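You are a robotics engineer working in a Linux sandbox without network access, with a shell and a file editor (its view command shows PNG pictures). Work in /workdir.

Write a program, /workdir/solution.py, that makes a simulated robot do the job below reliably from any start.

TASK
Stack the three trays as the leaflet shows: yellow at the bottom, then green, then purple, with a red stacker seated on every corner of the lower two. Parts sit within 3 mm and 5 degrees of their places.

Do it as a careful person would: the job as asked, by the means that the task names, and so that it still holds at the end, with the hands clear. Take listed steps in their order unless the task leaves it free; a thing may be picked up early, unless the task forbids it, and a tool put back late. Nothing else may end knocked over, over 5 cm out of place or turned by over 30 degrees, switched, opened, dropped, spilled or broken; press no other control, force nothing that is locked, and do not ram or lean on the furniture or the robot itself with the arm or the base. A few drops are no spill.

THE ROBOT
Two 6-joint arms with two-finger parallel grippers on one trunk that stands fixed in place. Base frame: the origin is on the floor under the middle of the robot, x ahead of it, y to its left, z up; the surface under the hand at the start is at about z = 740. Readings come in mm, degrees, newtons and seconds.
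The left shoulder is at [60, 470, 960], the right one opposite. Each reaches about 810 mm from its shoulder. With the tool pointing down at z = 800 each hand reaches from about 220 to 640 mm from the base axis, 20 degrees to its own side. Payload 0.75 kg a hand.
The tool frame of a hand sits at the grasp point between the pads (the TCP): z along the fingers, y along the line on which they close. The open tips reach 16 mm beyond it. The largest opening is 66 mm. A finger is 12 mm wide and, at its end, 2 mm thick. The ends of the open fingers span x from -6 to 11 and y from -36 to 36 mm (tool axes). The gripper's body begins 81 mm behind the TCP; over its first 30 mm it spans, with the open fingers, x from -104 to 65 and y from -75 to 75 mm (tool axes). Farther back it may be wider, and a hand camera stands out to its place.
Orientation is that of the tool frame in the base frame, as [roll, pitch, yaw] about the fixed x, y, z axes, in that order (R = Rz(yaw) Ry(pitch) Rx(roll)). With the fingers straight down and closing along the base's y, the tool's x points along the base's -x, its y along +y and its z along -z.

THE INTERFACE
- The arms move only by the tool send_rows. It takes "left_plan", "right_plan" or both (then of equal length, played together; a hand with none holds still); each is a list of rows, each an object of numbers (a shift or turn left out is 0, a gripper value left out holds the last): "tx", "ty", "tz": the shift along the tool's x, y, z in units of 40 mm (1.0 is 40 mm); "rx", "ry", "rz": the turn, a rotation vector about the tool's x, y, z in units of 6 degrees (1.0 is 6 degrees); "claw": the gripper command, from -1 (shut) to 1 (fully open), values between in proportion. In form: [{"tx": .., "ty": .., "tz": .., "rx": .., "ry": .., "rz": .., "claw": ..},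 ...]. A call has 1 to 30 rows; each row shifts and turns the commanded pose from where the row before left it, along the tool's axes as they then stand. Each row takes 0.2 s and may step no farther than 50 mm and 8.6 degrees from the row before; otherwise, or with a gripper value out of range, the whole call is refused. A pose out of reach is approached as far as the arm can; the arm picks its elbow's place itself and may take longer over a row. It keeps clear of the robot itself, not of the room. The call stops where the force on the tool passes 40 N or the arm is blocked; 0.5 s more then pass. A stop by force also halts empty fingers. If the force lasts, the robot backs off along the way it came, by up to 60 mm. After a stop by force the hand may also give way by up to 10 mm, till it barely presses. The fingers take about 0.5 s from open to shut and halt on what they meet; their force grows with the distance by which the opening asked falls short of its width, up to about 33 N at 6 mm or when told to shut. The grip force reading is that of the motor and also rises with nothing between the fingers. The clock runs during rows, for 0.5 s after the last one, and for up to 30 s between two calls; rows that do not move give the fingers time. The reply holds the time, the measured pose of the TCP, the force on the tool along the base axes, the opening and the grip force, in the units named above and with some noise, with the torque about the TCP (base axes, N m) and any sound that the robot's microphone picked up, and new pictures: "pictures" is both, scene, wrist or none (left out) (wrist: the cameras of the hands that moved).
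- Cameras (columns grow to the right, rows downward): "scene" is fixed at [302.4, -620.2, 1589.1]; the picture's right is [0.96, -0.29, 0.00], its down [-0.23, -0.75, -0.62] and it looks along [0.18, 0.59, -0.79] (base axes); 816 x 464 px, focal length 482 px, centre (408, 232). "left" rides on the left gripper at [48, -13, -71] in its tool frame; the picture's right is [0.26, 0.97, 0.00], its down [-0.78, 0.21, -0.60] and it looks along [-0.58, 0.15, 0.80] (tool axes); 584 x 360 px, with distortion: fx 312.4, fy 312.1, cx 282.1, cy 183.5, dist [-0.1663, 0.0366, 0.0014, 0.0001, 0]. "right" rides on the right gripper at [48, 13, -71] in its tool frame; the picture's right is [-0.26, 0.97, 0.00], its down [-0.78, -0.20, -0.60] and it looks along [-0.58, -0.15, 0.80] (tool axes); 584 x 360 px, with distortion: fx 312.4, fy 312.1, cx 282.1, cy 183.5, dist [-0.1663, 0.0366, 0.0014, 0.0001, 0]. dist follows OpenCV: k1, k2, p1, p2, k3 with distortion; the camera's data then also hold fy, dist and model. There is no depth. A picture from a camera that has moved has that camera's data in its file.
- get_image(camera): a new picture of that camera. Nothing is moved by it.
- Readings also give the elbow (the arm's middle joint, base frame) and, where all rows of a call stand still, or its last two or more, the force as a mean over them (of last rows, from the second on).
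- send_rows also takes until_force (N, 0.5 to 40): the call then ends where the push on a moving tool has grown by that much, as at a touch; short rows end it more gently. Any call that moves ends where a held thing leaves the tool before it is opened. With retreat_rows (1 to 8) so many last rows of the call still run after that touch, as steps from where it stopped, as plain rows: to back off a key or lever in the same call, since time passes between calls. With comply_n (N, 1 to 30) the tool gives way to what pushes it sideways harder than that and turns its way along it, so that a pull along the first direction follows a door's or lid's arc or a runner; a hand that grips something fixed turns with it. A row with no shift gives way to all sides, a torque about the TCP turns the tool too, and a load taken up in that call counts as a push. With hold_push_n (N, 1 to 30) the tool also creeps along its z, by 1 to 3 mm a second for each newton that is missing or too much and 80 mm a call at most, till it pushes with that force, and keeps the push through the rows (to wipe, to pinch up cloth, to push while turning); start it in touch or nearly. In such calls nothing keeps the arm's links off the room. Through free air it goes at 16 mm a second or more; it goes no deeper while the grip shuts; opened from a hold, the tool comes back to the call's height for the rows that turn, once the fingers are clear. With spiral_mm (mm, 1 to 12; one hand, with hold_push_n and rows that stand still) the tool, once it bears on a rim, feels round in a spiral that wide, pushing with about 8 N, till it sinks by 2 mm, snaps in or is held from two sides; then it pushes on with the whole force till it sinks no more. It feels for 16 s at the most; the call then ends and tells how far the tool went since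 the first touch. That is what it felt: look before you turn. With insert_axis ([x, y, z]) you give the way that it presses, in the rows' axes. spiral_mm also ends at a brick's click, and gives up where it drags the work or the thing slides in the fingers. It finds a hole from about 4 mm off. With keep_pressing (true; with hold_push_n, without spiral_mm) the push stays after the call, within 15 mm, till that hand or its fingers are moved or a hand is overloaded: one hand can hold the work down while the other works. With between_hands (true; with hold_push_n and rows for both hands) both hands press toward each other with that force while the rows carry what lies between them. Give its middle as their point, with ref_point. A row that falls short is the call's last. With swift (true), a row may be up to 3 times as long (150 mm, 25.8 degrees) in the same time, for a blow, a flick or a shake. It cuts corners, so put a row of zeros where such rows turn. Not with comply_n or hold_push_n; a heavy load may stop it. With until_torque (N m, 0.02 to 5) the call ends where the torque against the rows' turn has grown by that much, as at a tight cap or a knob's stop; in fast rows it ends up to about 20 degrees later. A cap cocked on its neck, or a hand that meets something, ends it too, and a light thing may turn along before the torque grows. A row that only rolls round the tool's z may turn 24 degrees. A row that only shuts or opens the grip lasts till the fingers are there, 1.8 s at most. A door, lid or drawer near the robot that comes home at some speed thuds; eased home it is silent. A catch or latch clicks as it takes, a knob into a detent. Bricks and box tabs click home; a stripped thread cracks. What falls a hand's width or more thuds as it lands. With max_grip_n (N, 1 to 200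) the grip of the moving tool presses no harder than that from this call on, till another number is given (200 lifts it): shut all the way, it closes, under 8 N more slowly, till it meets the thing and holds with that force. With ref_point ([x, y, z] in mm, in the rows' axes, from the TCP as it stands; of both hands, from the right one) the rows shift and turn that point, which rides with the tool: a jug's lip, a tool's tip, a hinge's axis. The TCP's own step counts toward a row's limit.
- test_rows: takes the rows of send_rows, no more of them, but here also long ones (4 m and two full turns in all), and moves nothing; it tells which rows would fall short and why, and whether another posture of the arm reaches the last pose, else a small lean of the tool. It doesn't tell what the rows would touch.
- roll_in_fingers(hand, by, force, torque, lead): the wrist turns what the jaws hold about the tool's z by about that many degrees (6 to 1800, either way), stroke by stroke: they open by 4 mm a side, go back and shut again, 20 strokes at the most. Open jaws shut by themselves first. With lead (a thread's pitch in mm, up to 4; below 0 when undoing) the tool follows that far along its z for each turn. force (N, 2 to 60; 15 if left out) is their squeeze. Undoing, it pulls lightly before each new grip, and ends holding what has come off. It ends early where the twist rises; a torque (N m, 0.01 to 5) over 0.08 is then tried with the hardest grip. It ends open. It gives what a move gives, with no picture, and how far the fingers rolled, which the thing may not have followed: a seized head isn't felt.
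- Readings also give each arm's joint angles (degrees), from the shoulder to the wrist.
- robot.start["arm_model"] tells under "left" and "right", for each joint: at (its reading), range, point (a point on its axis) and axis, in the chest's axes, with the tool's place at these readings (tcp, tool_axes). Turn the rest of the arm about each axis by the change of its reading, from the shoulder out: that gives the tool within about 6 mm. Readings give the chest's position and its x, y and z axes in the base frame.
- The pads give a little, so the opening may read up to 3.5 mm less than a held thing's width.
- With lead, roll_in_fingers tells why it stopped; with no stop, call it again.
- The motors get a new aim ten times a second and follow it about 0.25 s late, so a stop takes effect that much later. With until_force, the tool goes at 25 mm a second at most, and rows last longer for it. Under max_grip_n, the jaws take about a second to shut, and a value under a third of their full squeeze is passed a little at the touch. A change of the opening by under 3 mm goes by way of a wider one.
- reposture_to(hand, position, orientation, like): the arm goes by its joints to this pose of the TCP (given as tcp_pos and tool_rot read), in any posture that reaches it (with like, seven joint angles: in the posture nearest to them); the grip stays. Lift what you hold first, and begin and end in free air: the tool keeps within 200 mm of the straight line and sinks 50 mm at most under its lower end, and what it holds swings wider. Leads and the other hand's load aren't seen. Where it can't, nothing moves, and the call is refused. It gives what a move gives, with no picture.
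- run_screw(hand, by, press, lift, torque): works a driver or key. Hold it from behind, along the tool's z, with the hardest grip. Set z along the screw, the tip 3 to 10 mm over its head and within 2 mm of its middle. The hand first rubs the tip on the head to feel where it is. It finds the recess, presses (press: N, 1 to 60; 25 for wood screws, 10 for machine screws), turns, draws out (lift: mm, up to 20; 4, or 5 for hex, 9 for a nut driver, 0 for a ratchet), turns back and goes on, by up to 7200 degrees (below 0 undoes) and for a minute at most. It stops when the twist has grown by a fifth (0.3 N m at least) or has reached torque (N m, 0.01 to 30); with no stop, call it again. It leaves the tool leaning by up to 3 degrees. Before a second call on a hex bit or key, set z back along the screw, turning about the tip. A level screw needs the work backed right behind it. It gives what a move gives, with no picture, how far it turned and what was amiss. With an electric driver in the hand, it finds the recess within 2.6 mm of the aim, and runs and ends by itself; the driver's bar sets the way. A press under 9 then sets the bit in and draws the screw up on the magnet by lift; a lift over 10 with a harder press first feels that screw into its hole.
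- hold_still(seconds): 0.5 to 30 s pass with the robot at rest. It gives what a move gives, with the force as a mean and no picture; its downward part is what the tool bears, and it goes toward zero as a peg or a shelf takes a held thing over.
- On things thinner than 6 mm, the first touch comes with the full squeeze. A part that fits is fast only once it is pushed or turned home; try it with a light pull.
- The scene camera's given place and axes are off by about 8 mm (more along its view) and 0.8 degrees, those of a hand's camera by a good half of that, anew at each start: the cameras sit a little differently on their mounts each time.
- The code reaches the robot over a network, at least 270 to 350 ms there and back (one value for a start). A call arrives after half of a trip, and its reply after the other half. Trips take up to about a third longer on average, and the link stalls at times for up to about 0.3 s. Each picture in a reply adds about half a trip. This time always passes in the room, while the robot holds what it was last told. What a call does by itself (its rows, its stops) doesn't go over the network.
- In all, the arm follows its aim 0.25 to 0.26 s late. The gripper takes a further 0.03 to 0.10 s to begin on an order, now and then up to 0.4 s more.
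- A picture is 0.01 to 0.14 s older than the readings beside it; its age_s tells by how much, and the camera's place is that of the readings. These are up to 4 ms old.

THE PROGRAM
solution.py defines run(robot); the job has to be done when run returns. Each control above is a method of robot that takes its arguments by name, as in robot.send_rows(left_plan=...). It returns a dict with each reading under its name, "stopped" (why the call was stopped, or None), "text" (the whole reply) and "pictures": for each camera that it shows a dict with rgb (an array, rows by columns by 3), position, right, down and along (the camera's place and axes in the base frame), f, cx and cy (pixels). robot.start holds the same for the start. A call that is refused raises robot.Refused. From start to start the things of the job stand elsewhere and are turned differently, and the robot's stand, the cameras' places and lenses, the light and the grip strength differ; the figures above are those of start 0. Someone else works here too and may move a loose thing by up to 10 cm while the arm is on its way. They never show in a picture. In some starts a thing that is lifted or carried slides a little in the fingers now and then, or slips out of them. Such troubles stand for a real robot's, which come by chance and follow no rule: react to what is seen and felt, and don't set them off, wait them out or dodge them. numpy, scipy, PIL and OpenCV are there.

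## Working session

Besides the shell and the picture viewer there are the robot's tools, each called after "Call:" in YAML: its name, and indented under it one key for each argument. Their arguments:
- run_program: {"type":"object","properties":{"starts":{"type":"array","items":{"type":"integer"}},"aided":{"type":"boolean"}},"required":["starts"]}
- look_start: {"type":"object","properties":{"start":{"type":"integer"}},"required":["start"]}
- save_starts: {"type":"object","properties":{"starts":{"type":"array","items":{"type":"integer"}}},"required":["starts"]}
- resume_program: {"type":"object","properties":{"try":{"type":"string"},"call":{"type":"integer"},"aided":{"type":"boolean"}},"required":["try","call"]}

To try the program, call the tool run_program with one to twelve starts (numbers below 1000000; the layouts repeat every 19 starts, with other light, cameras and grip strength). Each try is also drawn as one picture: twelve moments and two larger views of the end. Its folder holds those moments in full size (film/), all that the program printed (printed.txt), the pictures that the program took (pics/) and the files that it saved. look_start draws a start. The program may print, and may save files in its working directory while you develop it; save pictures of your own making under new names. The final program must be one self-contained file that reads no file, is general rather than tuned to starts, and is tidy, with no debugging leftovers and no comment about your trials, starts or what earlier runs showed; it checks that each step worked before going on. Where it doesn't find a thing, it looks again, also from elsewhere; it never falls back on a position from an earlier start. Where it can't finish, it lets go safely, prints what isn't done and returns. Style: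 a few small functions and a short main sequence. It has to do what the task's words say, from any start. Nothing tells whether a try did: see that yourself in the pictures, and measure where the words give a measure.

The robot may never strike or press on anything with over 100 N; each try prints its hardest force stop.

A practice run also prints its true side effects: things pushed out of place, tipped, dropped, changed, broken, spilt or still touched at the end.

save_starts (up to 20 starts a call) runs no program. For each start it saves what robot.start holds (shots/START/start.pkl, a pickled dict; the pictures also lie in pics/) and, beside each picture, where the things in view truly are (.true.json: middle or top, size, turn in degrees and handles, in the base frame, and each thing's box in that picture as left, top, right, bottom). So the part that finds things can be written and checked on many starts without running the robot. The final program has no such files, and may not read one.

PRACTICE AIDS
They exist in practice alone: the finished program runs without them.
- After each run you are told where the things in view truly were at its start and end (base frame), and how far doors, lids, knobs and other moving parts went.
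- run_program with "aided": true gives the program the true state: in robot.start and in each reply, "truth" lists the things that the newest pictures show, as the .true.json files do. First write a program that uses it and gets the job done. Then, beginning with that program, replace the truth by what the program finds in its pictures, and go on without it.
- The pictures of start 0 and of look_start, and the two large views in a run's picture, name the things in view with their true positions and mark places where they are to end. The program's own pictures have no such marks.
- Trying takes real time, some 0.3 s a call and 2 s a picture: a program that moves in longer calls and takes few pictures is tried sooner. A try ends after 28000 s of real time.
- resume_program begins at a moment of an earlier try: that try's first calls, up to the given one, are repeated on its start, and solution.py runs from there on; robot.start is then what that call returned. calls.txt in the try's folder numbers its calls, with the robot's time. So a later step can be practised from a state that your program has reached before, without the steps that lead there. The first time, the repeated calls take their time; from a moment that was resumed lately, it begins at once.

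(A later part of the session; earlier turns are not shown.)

```bash
cd /workdir && wc -l src/*.py && cat build.sh && cat ed.py && cat src/a_geometry.py src/b_vision.py
```

```text
  156 src/a_geometry.py
  424 src/b_vision.py
  197 src/c_arm.py
  250 src/d_plan.py
  196 src/e_move.py
  325 src/f_job.py
 1548 total
#!/bin/bash
# build.sh [final]
cd /workdir; cat src/*.py > solution.py
[ "$1" = final ] || cat >> solution.py <<'X'


import sys; sys.path.insert(0, '/workdir'); import dev; dev.instrument(globals())
X
python3 -m py_compile solution.py && wc -l solution.py
import glob
def rep(a,b,n=1):
    hits=0
    for p in sorted(glob.glob('/workdir/src/*.py')):
        s=open(p).read();k=s.count(a)
        if k: hits+=k;open(p,'w').write(s.replace(a,b))
    if hits!=n and n: print('!! hits',hits,a[:70])
def redef(name,text):
    """replace a top-level def or method"""
    import re
    for p in sorted(glob.glob('/workdir/src/*.py')):
        L=open(p).read().split('\n')
        for i,l in enumerate(L):
            m=re.match(r'( *)def '+name+r'\(',l)
            if m:
                j=i+1
                while j<len(L) and (not L[j].strip() or len(L[j])-len(L[j].lstrip())>len(m[1])): j+=1
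                while not L[j-1].strip(): j-=1
                if not text:
                    while j<len(L) and not L[j].strip(): j+=1
                L[i:j]=text.strip('\n').split('\n') if text else [];open(p,'w').write('\n'.join(L));return
    print('!! no def',name)
"""Stack three trays (yellow, green, purple) with a red stacker on each corner of the lower two.

Poses are 4x4 matrices in mm and angles are degrees. A tray's frame lies in the middle of its
rim, x along its length. A stacker's frame lies in its middle, with its fence at -x and -y.
"""
from collections import namedtuple
from contextlib import suppress
from copy import copy
from itertools import product

import cv2
import numpy as np
from numpy.linalg import inv, norm

TABLE_Z, MAT_Z, BOARD_Z = 740.0, 745.0, 755.0
MAT_SIZE = (270, 190)
TRAY_SIZE = (240, 150, 20)
RIM = (118.7, 73.7)             # half length and width of the rim's centre line
SEAT_INSET = 11.3               # from that line inward to the middle of a seated stacker
SEAT_RISE = 12.5                # from the rim up to the middle of a seated stacker
MOUTH = 12.0                    # so high above its place, a stacker or a tray is about to enter it
TRAY_PITCH = 44.0               # from rim to rim in the stack
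WORK_MIDDLE = (500, 0)          # of the space that both hands reach
WIDE_OPEN = 66.0
COLOURS = ("yellow", "green", "purple")


class Setback(Exception):
    """A step did not go as planned: look again before going on."""


class Unreachable(Setback):
    """The arm cannot get there; nothing has moved."""


class Moved(Setback):
    """A thing was seen somewhat off its place: plan anew, but there is no need to search."""


# ---------------------------------------------------------------- geometry

def turn(axis, angle):
    """Rotation about x (0), y (1) or z (2), as a pose; the angle may be an array."""
    a = np.radians(angle)
    i, j = (axis + 1) % 3, (axis + 2) % 3
    M = np.tile(np.eye(4), np.shape(a) + (1, 1))
    M[..., i, i] = M[..., j, j] = np.cos(a)
    M[..., j, i], M[..., i, j] = np.sin(a), -np.sin(a)
    return M


def shift(x=0.0, y=0.0, z=0.0):
    M = np.eye(4)
    M[:3, 3] = x, y, z
    return M


def twist(v):
    """Pose from a shift and a rotation vector."""
    M = shift(*v[:3])
    M[:3, :3] = cv2.Rodrigues(np.radians(np.array(v[3:], float)))[0]
    return M


def untwist(M):
    R = M[:3, :3]
    small = np.array([R[2, 1] - R[1, 2], R[0, 2] - R[2, 0], R[1, 0] - R[0, 1]]) / 2
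    vector = small if np.trace(R) > 2.9999 else cv2.Rodrigues(R.copy())[0].ravel()
    return np.r_[M[:3, 3], np.degrees(vector)]


def nudged(M, v):
    """M shifted along the base axes and turned about its own origin."""
    N = twist(v) @ M
    N[:3, 3] = M[:3, 3] + v[:3]
    return N


def gap(A, B):
    """The nudge that takes pose A to pose B."""
    return np.r_[B[:3, 3] - A[:3, 3], untwist(B @ inv(A))[3:]]


def apart(A, B):
    return norm(A[:3, 3] - B[:3, 3])


def act(M, points):
    return points @ np.swapaxes(M[..., :3, :3], -1, -2) + M[..., None, :3, 3]


def unit(v):
    return v / (norm(v, axis=-1, keepdims=True) + 1e-9)


def yaw_of(M):
    return np.degrees(np.arctan2(M[1, 0], M[0, 0]))


def tilt_of(M):
    return np.degrees(np.arccos(np.clip(M[2, 2], -1, 1)))


def flat(M):
    return shift(*M[:3, 3]) @ turn(2, yaw_of(M))


def facing(tray, like):
    """A tray is the same after half a turn: the one of its two frames that is nearer to like."""
    return tray if tray[:3, 0] @ like[:3, 0] >= 0 else tray @ turn(2, 180)


def jacobian(f, x, step=1e-2):
    here = f(x)
    return np.array([(f(x + d) - here) / step for d in np.eye(len(x)) * step]).T


# ---------------------------------------------------------------- kinematics

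UPPER_ARM, FOREARM, HAND = (59.55, 300.0), 300.0, 199.75
JOINT_LOW = np.array([-100, -60, 26, -168, -98, -168])
JOINT_HIGH = np.array([100, 67, 165, 168, 118, 168])
DOWN = np.diag([-1.0, 1, -1, 1])


def forward(shoulder, q):
    """Tool pose for joint angles (any number of sets)."""
    a, b, c, d, e, f = np.moveaxis(q, -1, 0)
    return (shift(*shoulder) @ turn(2, a) @ turn(1, b) @ shift(UPPER_ARM[0], 0, UPPER_ARM[1])
            @ turn(1, c - 90) @ shift(FOREARM) @ turn(0, d) @ turn(1, e) @ turn(0, f)
            @ shift(HAND) @ turn(1, 90))


def inverse(shoulder, M):
    """Both wrist postures (first axis) that reach the tool poses M; nan where out of reach."""
    x, y, z = np.moveaxis(M[..., :3, 3] - HAND * M[..., :3, 2] - shoulder, -1, 0)
    upper, d = np.hypot(*UPPER_ARM), np.sqrt(x * x + y * y + z * z)
    d = np.where(d < upper + FOREARM, d, np.nan)
    slope = np.arctan2(np.hypot(x, y), z)
    raised = np.arccos((upper ** 2 + d * d - FOREARM ** 2) / (2 * upper * d))
    dropped = np.arccos((FOREARM ** 2 + d * d - upper ** 2) / (2 * FOREARM * d))
    a = np.degrees(np.arctan2(y, x))
    b = np.degrees(slope - raised - np.arctan2(*UPPER_ARM))
    c = np.degrees(slope + dropped) - b
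    W = turn(1, 90 - b - c) @ turn(2, -a) @ M @ turn(1, -90)
    wrists = [np.degrees([np.arctan2(s * W[..., 1, 0], -s * W[..., 2, 0]),
                          s * np.arccos(np.clip(W[..., 0, 0], -1, 1)),
                          np.arctan2(s * W[..., 0, 1], s * W[..., 0, 2])]) for s in (1, -1)]
    return np.array([np.stack([a, b, c, *wrist], -1) for wrist in wrists])


def tool_reading(reply, side):
    roll, pitch, yaw = reply[side + "_tool_rot"]
    return shift(*reply[side + "_tcp_pos"]) @ turn(2, yaw) @ turn(1, pitch) @ turn(0, roll)


# ---------------------------------------------------------------- pictures

WOOD = np.array([137, 108, 74])
FINGER = np.array([(x, y, z) for xs, ys, z in (((-3, 8), (0, 2), 16), ((-25, 22), (4, 28), -40),
                                               ((-30, 24), (8, 45), -55), ((-30, 20), (20, 70), -75))
                   for x in xs for y in ys])


def sample(image, pixels, outside=0):
    flat = np.clip(pixels, -99, 9999).astype("f4").reshape(-1, pixels.shape[-2], 2)
    values = cv2.remap(image.astype("f4", copy=False), flat, None, cv2.INTER_LINEAR,
                       borderValue=outside)
    return values.reshape(pixels.shape[:-1] + image.shape[2:])


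def grown(mask, by):
    return cv2.dilate(mask.astype("u1"), np.ones((2 * by + 1,) * 2, "u1")) > 0


def colour_balance(rgb):
    """The gains that give the table's wood, which fills most of the picture, its usual colour."""
    pixels = cv2.blur(rgb, (4, 4))[::4, ::4].reshape(-1, 3)
    gains = WOOD / (pixels[pixels[:, 0] >= np.percentile(pixels[:, 0], 40)] + 0.5)
    tints, middle = np.log(gains / gains[:, 1:2]), 0
    for share in (80, 60, 45, 35):
        distance = norm(tints - middle, axis=1)
        wood = distance <= np.percentile(distance, share)
        middle = np.median(tints[wood], 0)
    return np.median(gains[wood], 0).astype("f4")


def colour_masks(rgb, glare):
    """Where a balanced picture shows each colour; in the glare, red is clipped and hues are off."""
    hue, sat, value = cv2.split(cv2.cvtColor(cv2.GaussianBlur(rgb, (0, 0), 1.0), cv2.COLOR_RGB2HSV))
    hue = (hue + 90) % 360 - 90

    def band(low, high, least_sat, least_value):
        return (hue > low) & (hue < high) & (sat > least_sat) & (value > least_value)

    yellow_end = np.where(glare, 80, 60)
    black = ((value < 135) & (value * sat < 22)) | (value < 30)
    return {"yellow": band(38, yellow_end, np.where(glare, 0.22, 0.38), 70) & (hue + 40 * sat > 59),
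            "green": band(yellow_end, 98, 0.28, 35), "purple": band(-55, -6, 0.27, 28),
            "red": band(-6, 17, 0.45, 30), "mat": band(105, 175, 0.14, 35),
            "black": grown(~grown(~black, 2), 2)}


class View:
    """A picture from a hand camera, with the arm's readings at that moment."""

    def __init__(self, arm, picture):
        self.arm, self.joints, self.reading = arm, arm.joints, arm.reading
        self.rgb = picture["rgb"] * arm.gains
        self.lens = [picture[k] for k in ("f", "fy", "cx", "cy")] + list(picture["dist"][:4])
        self.mask = colour_masks(self.rgb, grown(picture["rgb"][..., 0] > 250, 2))
        self.camera = self.camera_with(arm.errors)
        left, right = (self.outline(act(arm.pose, (FINGER + [0, arm.width / 2, 0]) * [1, k, 1])) for k in (1, -1))
        self.blind = grown(self.mask["black"] & grown(left | right, 3), 2)
        if arm.load:
            self.blind &= ~grown(self.mask["red"], 5)
        self.blind[:3] = self.blind[-3:] = self.blind[:, :3] = self.blind[:, -3:] = True

    def camera_with(self, errors):
        """The camera's pose, given the errors of the six joints and of the camera's mount."""
        tool = self.arm.corrected(self.joints, self.reading, errors[:6])
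        return tool @ self.arm.mount @ twist(errors[6:])

    def project(self, points):
        fx, fy, cx, cy, k1, k2, p1, p2 = self.lens
        X = (points - self.camera[:3, 3]) @ self.camera[:3, :3]
        x, y = np.moveaxis(X[..., :2] / np.maximum(X[..., 2:], 1), -1, 0)
        r = np.minimum(x * x + y * y, 2.5)
        k = 1 + k1 * r + k2 * r * r
        return np.stack([fx * (x * k + 2 * p1 * x * y + p2 * (r + 2 * x * x)) + cx,
                         fy * (y * k + 2 * p2 * x * y + p1 * (r + 2 * y * y)) + cy], -1)

    def outline(self, points):
        """Mask of the convex body with these points."""
        hull = cv2.convexHull(np.clip(self.project(points), -4000, 4000).astype("i4"))
        return cv2.fillConvexPoly(np.zeros(self.rgb.shape[:2], "u1"), hull, 1) > 0

    def across(self, points, directions):
        """For points on edges: pixel, direction across the edge as seen, pixel step for 1 mm."""
        normals = unit(np.cross(points - self.camera[:3, 3], directions))
        pixels = self.project(points)
        return pixels, normals, self.project(points + normals) - pixels


def peak_offset(left, middle, right):
    return np.clip(0.5 * (left - right) / np.minimum(left - 2 * middle + right, -1e-6), -1, 1)


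# ---------------------------------------------------------------- seeing trays and the mat

CELL = 4
PLAN_GRID = np.moveaxis(np.mgrid[160:880:CELL, -680:680:CELL, 0:1], 0, -1)[:, :, 0].astype("f4")
RIM_CORNERS = np.array([(x * RIM[0], y * RIM[1], -0.4)
                        for x, y in ((1, 1), (-1, 1), (-1, -1), (1, -1))])
TRAY_LEANS = [np.eye(4)] + [turn(axis, angle) for axis in (0, 1) for angle in (-28, -14, 14, 28)]
TrayFit = namedtuple("TrayFit", "pose information sides support")


def plan_map(view, colour, z, unknown=()):
    """The plane at height z from above: 1 where it shows the colour, -1 where not, 0 if unseen."""
    image = np.where(view.mask[colour], 1, -1) * ~view.blind
    for other in unknown:
        image[grown(view.mask[other], 6) & (image < 0)] = 0
    return sample(image, view.project(PLAN_GRID + [0, 0, z]))


def best_rectangle(plan, size, z, step=4):
    """Pose of the rectangle that covers most of a plan map, and the share it finds filled."""
    count, labels, stats, _ = cv2.connectedComponentsWithStats((plan > 0.2).astype("u1"))
    if count < 2:
        return None, 0.0
    left, top, width, height, _ = stats[1 + stats[1:, 4].argmax()]
    window = np.s_[max(top - 40, 0):top + height + 40, max(left - 40, 0):left + width + 40]
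    x, y = np.mgrid[-42:43, -42:43] * CELL
    found = []
    for yaw in range(0, 180, step):
        c, s = turn(2, yaw)[:2, 0]
        inside = np.minimum(size[0] / 2 - abs(c * x + s * y), size[1] / 2 - abs(c * y - s * x))
        kernel = np.clip(inside / CELL + 0.5, 0, 1).astype("f4")
        filled = cv2.filter2D(plan[window], -1, kernel / kernel.sum(),
                              borderType=cv2.BORDER_CONSTANT)
        place = PLAN_GRID[window].reshape(-1, 3)[filled.argmax()]
        found.append((shift(*place[:2], z) @ turn(2, yaw), filled.max()))
    return max(found, key=lambda item: item[1])


def trace_rim(view, white, hidden, a, b, reach):
    """Find the bright rim within reach (mm) of the line a-b.

    Gives rows of (point, normal, offset, pixels per mm) and the number of points in view."""
    t = np.arange(6, norm(b - a) - 6, 1.6) / norm(b - a)
    points = a + (b - a) * t[:, None]
    pixels, normals, steps = view.across(points, b - a)
    scale = np.clip(norm(steps, axis=1), 0.2, 20)
    offsets = np.linspace(-reach, reach, 49)
    strip = pixels[:, None] + offsets[:, None] * steps[:, None]
    flank = (np.hypot(2.2 / scale, 2.3)[:, None] * steps)[:, None]
    middle, left, right = (cv2.GaussianBlur(sample(white, strip + k * flank), (15, 1), 12 / reach) for k in (0, -1, 1))
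    shown = sum(sample(hidden, strip + k * flank, 1) for k in (0, -0.6, 0.6)) == 0
    ridge = (middle - (left + right) / 2 - abs(left - right) / 4) * shown
    ends, each = np.arange(4, 45, 2), np.arange(len(t))
    lines = np.rint(ends[:, None, None] * (1 - t) + ends[:, None] * t).astype(int).reshape(-1, len(t))
    line = lines[np.tanh(np.maximum(ridge, 0))[each, lines].sum(1).argmax()]
    near = line[:, None] + np.arange(-3, 4)
    top = near[each, ridge[each[:, None], near].argmax(1)]
    below, at, above = (ridge[each, top + k] for k in (-1, 0, 1))
    good = (at > 0.07) & (at >= below) & (at >= above) & (below != 0) & (above != 0)
    offset = offsets[top] + peak_offset(below, at, above) * reach / 24
    in_view = (good | shown[each[:, None], near].all(1)).sum()
    return np.c_[points, normals, offset, scale][good & (good.sum() > 0.4 * in_view)], in_view


def edge_rows(points, normals, centre):
    """How far edge points move along their normals when their body is nudged."""
    return np.concatenate([normals, np.radians(np.cross(points - centre, normals))], -1)


def rim_images(view):
    """A view's whiteness, and where fingers or stackers hide the rim."""
    return (np.log(cv2.GaussianBlur(view.rgb, (0, 0), 0.8).min(2) + 15),
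            (view.blind | grown(~grown(~view.mask["red"], 3), 4)).astype("f4"))


def fit_tray(views, guess, reaches=(14, 6, 4), doubt=(10, 10, 10, 4, 4, 4)):
    """Refine a tray's pose on its rim; doubt says how far the guess may be off."""
    images = [(view, *rim_images(view)) for view in views]
    pose, prior = guess, np.diag(1 / np.square(doubt, dtype=float))
    for reach in reaches:
        corners = act(pose, RIM_CORNERS)
        found, in_view = zip(*[trace_rim(*image, corners[i - 1], corners[i], reach)
                               for image in images for i in range(4)])
        marks = np.vstack(found)
        rows, offsets = edge_rows(marks[:, :3], marks[:, 3:6], pose[:3, 3]), marks[:, 6]
        step = np.zeros(6)
        for width in (reach, reach / 2, reach / 4, reach / 8 * len(views)):
            weights = 0.6 / (1 + 1 / marks[:, 7] ** 2) / (1 + ((offsets - rows @ step) / width) ** 2)
            information = rows.T * weights @ rows
            step = np.linalg.solve(information + prior,
                                   rows.T * weights @ offsets + prior @ gap(pose, guess))
        pose = nudged(pose, step)
    agreeing = (abs(offsets - rows @ step) < 0.9 * len(views) ** 0.5).sum()
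    sides = {i % 4 for i, side in enumerate(found) if len(side) > 7}
    return TrayFit(pose, information, len(sides), agreeing / max(sum(in_view), 30))


def find_tray(view, colour, leans=TRAY_LEANS[:1]):
    """Search one view for a tray, on the table or the stack, that leans about as one of these."""
    fits = []
    for z in BOARD_Z + np.arange(-5, 30 + TRAY_PITCH * COLOURS.index(colour), 17):
        pose, filled = best_rectangle(plan_map(view, colour, z - 6), (232, 142), z)
        if filled > 0.4:
            fits += [fit_tray([view], pose @ lean, (18, 10, 5, 4)) for lean in leans]
    fits = [fit for fit in fits if fit.sides >= 3 and fit.support > 0.7
            and sample(view.mask[colour], view.project(act(fit.pose, TRAY.balls[:, :3]))).mean() > 0.4]
    return max(fits, key=lambda fit: fit.sides + fit.support, default=None)


def showing(views, colour):
    """The views that show most of a colour."""
    return sorted(views, key=lambda view: -view.mask[colour].sum())[:4]


def find_mat(views):
    plan = sum(plan_map(view, "mat", MAT_Z, ("yellow", "red")) for view in views)
    pose, filled = best_rectangle(np.clip(plan, -0.5, 1), MAT_SIZE, MAT_Z, step=2)
    return pose if filled > 0.05 else None


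def calibrate(arms, sightings):
    """Find the joint and camera errors with which all sightings of each tray agree.

    A sighting is (view, colour, fit). Gives the misfit of each, in standard deviations."""
    first = {}
    for _, colour, fit in sightings:
        first.setdefault(colour, shift(*fit.pose[:2, 3], MAT_Z + TRAY_SIZE[2]) @ turn(2, yaw_of(fit.pose)))
    doubt = np.array(([1.5] * 3 + [2.5] * 3 + [4] * 3 + [0.25] * 3) * 2
                     + [99, 99, 1, 0.5, 0.5, 99] + [99, 99, 30, 9, 9, 99] * 2)
    terms = []
    for view, colour, fit in sightings:
        spread = inv(fit.information + 1e-4 * np.eye(6)) + np.diag([0.4] * 3 + [0.15] * 3) ** 2
        terms.append((view, colour, inv(view.camera) @ facing(fit.pose, first[colour]),
                      inv(np.linalg.cholesky(spread))))

    def misfits(x):
        errors, moves = dict(zip(arms, x[:24].reshape(2, 12))), dict(zip(COLOURS, x[24:].reshape(3, 6)))
        return np.concatenate([scale @ gap(view.camera_with(errors[view.arm]) @ seen,
                                           nudged(first[colour], moves[colour]))
                               for view, colour, seen, scale in terms])

    x = np.zeros(len(doubt))
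    for width in (999, 30, 8, 4, 3):
        rows, off = jacobian(misfits, x), misfits(x)
        weights = np.repeat(1 / (1 + (norm(off.reshape(-1, 6), axis=1) / width) ** 2), 6)
        x -= np.linalg.solve(rows.T * weights @ rows + np.diag(doubt ** -2.0),
                             rows.T * weights @ off + x / doubt ** 2)
    for arm, errors in zip(arms, x[:24].reshape(2, 12)):
        arm.errors = errors
    return norm(misfits(x).reshape(-1, 6), axis=1)


# ---------------------------------------------------------------- seeing stackers

# Section through a stacker: fence, deck, inner block, slot and outer wall.
SECTION = [(-17, -21.5), (-17, 21.2), (-13.3, 16), (-13.3, 10.5), (17, 10.5), (17, -20.8),
           (-8.4, -20.8), (-8.4, -12.5), (-13.3, -12.5), (-14.2, -21.5)]
STACKER_BLOCKS = np.array([[(-17, -17, -12.5), (17, 17, 10.5)], [(-8.4, -8.4, -20.8), (17, 17, 0)],
                           [(-17, -17, -21.5), (-13.6, 17, 16)], [(-17, -17, -21.5), (17, -13.6, 16)],
                           [(-17, -17, 0), (-16.3, 17, 21.2)], [(-17, -17, 0), (17, -16.3, 21.2)],
                           [(-17, -17, 0), (-15.1, 17, 18.6)], [(-17, -17, 0), (17, -15.1, 18.6)]], "f4")
RESTING_FACES = np.array([np.eye(4), turn(0, 90), turn(0, -90), turn(1, 90), turn(1, -90), turn(0, 180)])
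CUBE_TURNS = np.array([shift(z=-5) @ face @ turn(2, yaw) @ shift(z=5)
                       for face in RESTING_FACES for yaw in (0, 90, 180, 270)])
StackerFit = namedtuple("StackerFit", "pose score support lead")


def stacker_edges(spacing=4.5):
    """Points along all edges of a stacker, and the edges' directions."""
    lines = set()
    for (u, z), (v, w) in zip(SECTION, SECTION[1:]):
        lines |= {((u, 17, z), (v, 17, w)), ((17, u, z), (17, v, w))}
    for u, z in SECTION:
        if u < 17 and z != -12.5:
            lines |= {((u, u, z), (u, 17, z)), ((u, u, z), (17, u, z))}
    points, directions = [], []
    for a, b in np.array(sorted(lines)):
        count = max(1, round(norm(b - a) / spacing))
        points += [a + (b - a) * (i + 0.5) / count for i in range(count)]
        directions += [unit(b - a)] * count
    return np.array(points), np.array(directions)


EDGE_POINTS, EDGE_DIRECTIONS = stacker_edges()


def first_hit(eyes, points):
    """How far (mm) before the points the lines of sight enter a stacker; -inf for a miss."""
    rays = unit(points - eyes).astype("f4") + 1e-7
    a, b = ((STACKER_BLOCKS[:, k].T[..., None, None] - np.moveaxis(points, -1, 0)[:, None].astype("f4"))
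            / np.moveaxis(rays, -1, 0)[:, None] for k in (0, 1))
    enter, leave = np.minimum(a, b).max(0), np.maximum(a, b).min(0)
    return np.where(enter < leave, -enter, -np.inf).max(0)


def edge_kinds(view, poses):
    """Which edge points show in the view, and on which side (if any) the outline has its red."""
    eyes = act(inv(poses), view.camera[None, :3, 3])
    normals = unit(np.cross(EDGE_POINTS - eyes, EDGE_DIRECTIONS))
    one, other = (first_hit(eyes, EDGE_POINTS + k * normals) for k in (0.9, -0.9))
    side = np.isfinite(one).astype(int) - np.isfinite(other)
    return first_hit(eyes, EDGE_POINTS + 0 * normals) < 1.5, side


def red_edges(view):
    """Image of the gradients of redness (outlines), of shade within red (creases), and of sight."""
    r, g, _ = cv2.split(cv2.GaussianBlur(view.rgb, (0, 0), 0.8))
    red, redness = view.mask["red"], r - 1.4 * g
    near = np.ones((7, 7), "u1")
    contrast = cv2.dilate(redness, near) - cv2.erode(redness, near) + 8
    layers = []
    for image, gain in ((redness, 4 * (grown(red, 3) & grown(~red, 3)) / contrast),
                        (np.log(r + g + 20), 14 * ~grown(~red, 2))):
        layers += [cv2.Sobel(image, -1, i, 1 - i) / 8 * gain * ~view.blind for i in (1, 0)]
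    return np.dstack(layers).astype("f4")


def match_edges(view, edges, poses, kinds, reach):
    """Match each pose's edge points within reach (mm).

    Gives their rows, offsets, strengths and pixels per mm, how well each shows and which lack red."""
    shown, side = kinds
    points, directions = act(poses, EDGE_POINTS), EDGE_DIRECTIONS @ poses[:, :3, :3].swapaxes(1, 2)
    pixels, normals, steps = view.across(points, directions)
    offsets = np.linspace(-reach, reach, 13)
    strip = sample(edges, pixels[..., None, :] + offsets[:, None] * steps[..., None, :])
    x, y = np.moveaxis(unit(steps)[..., None, :].astype("f4"), -1, 0)
    crease = abs(strip[..., 2] * x + strip[..., 3] * y) - abs(strip[..., 2] * y - strip[..., 3] * x)
    outline = (side[..., None] * (strip[..., 0] * x + strip[..., 1] * y)
               - abs(strip[..., 0] * y - strip[..., 1] * x))
    answer = np.maximum(outline, 0) + np.tanh(np.maximum(crease, 0)) * np.where(side, 0.4, 1)[..., None]
    top = 1 + (answer * (1 - 0.6 * (offsets / reach) ** 2))[..., 1:-1].argmax(-1)[..., None]
    below, at, above = (np.take_along_axis(answer, top + k, -1)[..., 0] for k in (-1, 0, 1))
    offset = offsets[top[..., 0]] + peak_offset(below, at, above) * reach / 6
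    length = norm(np.cross(unit(points - view.camera[:3, 3]), directions), axis=-1)
    shown = shown * (sample(view.blind, pixels, 1) == 0) * np.minimum(1.3 * length, 1)
    strength = np.clip(at * 2.2 - 0.2, 0, 1) * shown * np.where(side, 1, min(3 / reach, 1) ** 2)
    bare = shown * (sample(view.mask["red"], pixels + 1.5 * side[..., None] * steps) == 0)
    return (edge_rows(points, normals, poses[:, None, :3, 3]), offset, strength,
            np.clip(norm(steps, axis=-1), 0.3, 3), shown, bare)


def fit_stackers(views, guesses, reaches, doubt=(8, 8, 8, 15, 15, 15), frame=np.eye(4)):
    """Refine many guesses of one stacker's pose on the edges in the views; best fit first.

    doubt says how far the guesses may be off, along and about the axes of the frame."""
    edges, poses = [red_edges(view) for view in views], np.array(guesses)
    axes = np.kron(np.eye(2), frame[:3, :3]) / doubt
    prior, moved = axes @ axes.T, np.zeros((len(poses), 6))
    for turn_number, reach in enumerate(reaches):
        if turn_number % 2 == 0:
            kinds = [edge_kinds(view, poses) for view in views]
        matches = [match_edges(*each, poses, kind, reach) for *each, kind in zip(views, edges, kinds)]
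        rows, offsets, strength, scale, shown, bare = (np.concatenate(part, 1) for part in zip(*matches))
        left = offsets
        for width in (reach / 2, reach / 4):
            weighted = rows.swapaxes(1, 2) * (strength * scale ** 2 / (1 + (left / width) ** 2))[:, None]
            steps = np.linalg.solve(weighted @ rows + prior,
                                    weighted @ offsets[..., None] - prior @ moved[..., None])
            left = offsets - (rows @ steps)[..., 0]
        moved += steps[..., 0]
        poses = np.array([nudged(pose, step) for pose, step in zip(poses, steps[..., 0])])
    outline = np.concatenate([side != 0 for _, side in kinds], 1) * shown
    agreeing = strength * np.exp(-0.5 * left ** 2 / (0.12 + 0.3 / scale ** 2))
    scores = ((agreeing - 0.25 * shown - 0.45 * outline - bare) * scale).sum(1)
    supports = (agreeing * outline).sum(1) / np.maximum(outline.sum(1), 12)
    return [StackerFit(poses[i], scores[i], supports[i], 0.0) for i in np.argsort(-scores)]


def identify_stacker(views, pose):
    """Tell which way round a roughly known block lies; lead is the margin to the next best way."""
    best, *others = fit_stackers(views, pose @ CUBE_TURNS, (6, 4, 3, 2))
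    rivals = [fit.score for fit in others if norm(gap(fit.pose, best.pose)[3:]) > 40]
    return best._replace(lead=best.score - max(rivals))


def aligned(view, pose):
    """The view with its camera shifted by the little that makes it agree on a stacker's place."""
    seen = fit_stackers([view], [pose], (4, 3, 2), (1, 1, 1, 0.1, 0.1, 0.1))[0].pose
    view = copy(view)
    view.camera = shift(*gap(seen, pose)[:3]) @ view.camera
    return view


def locate_stacker(views, point):
    """The full pose of the stacker whose block lies near the point."""
    leans = [np.eye(4)] + [turn(2, a) @ turn(0, 26) @ turn(2, -a) for a in range(0, 360, 60)]
    guesses = [shift(*point) @ lean @ turn(2, yaw + 90 * i) @ shift(z=5)
               for lean in leans for i, yaw in enumerate(range(0, 90, 18))]
    pose = identify_stacker(views, fit_stackers(views, guesses, (10, 7, 5, 3))[0].pose).pose
    return identify_stacker([aligned(view, pose) for view in views], pose)


def best_views(views, point, count=4):
    """The views that show most of a stacker at the point."""
    ball = point + 15 * np.array(list(product((-1, 0, 1), repeat=3)))
    worth = [sample(view.mask["red"], view.project(ball)).mean() ** 2
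             / norm(point - view.camera[:3, 3]) for view in views]
    return [views[i] for i in np.argsort(worth)[::-1][:count] if worth[i] >= 0.3 * max(worth)]


def red_votes(view, points):
    """For each point: up to 1 if a red block could be centred there, -1 if not, 0 if unseen."""
    depth = cv2.distanceTransform((view.mask["red"] | view.blind).astype("u1"), cv2.DIST_L2, 3)
    pixels = view.project(points)
    radius = sample(depth, pixels, 999) * norm(points - view.camera[:3, 3], axis=-1) / view.lens[0]
    vote = np.clip(radius / 9 - 1, -1, 1)
    return np.minimum(vote, sample(view.mask["red"], pixels))


def find_stackers(views):
    """All stackers that the views agree on."""
    views = [view for view in views if view.mask["red"].sum() > 200]
    places = [np.zeros((0, 3))]
    for z in np.arange(TABLE_Z + 17, TABLE_Z + 110, 7.5):
        plane = PLAN_GRID + [0, 0, z]
        places.append(plane[sum((red_votes(view, plane) for view in views), 0 * plane[..., 0]) > 0.8])
    places, found = np.vstack(places)[:30000], []
    votes = np.array([red_votes(view, places) for view in views] if len(places) else [[0]])
    for _ in range(14):
        if votes.sum(0).max() <= 0.8:
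            break
        point = places[votes.sum(0).argmax()]
        fit = locate_stacker(best_views(views, point), point)
        votes[:, norm(places - point, axis=1) < 26] = 0
        if fit.support > 0.45 and all(apart(fit.pose, other.pose) > 28 for other in found):
            found.append(fit)
            for view, vote in zip(views, votes):
                vote[sample(view.outline(act(fit.pose, 1.1 * EDGE_POINTS)), view.project(places)) > 0] = 0
    return found
```

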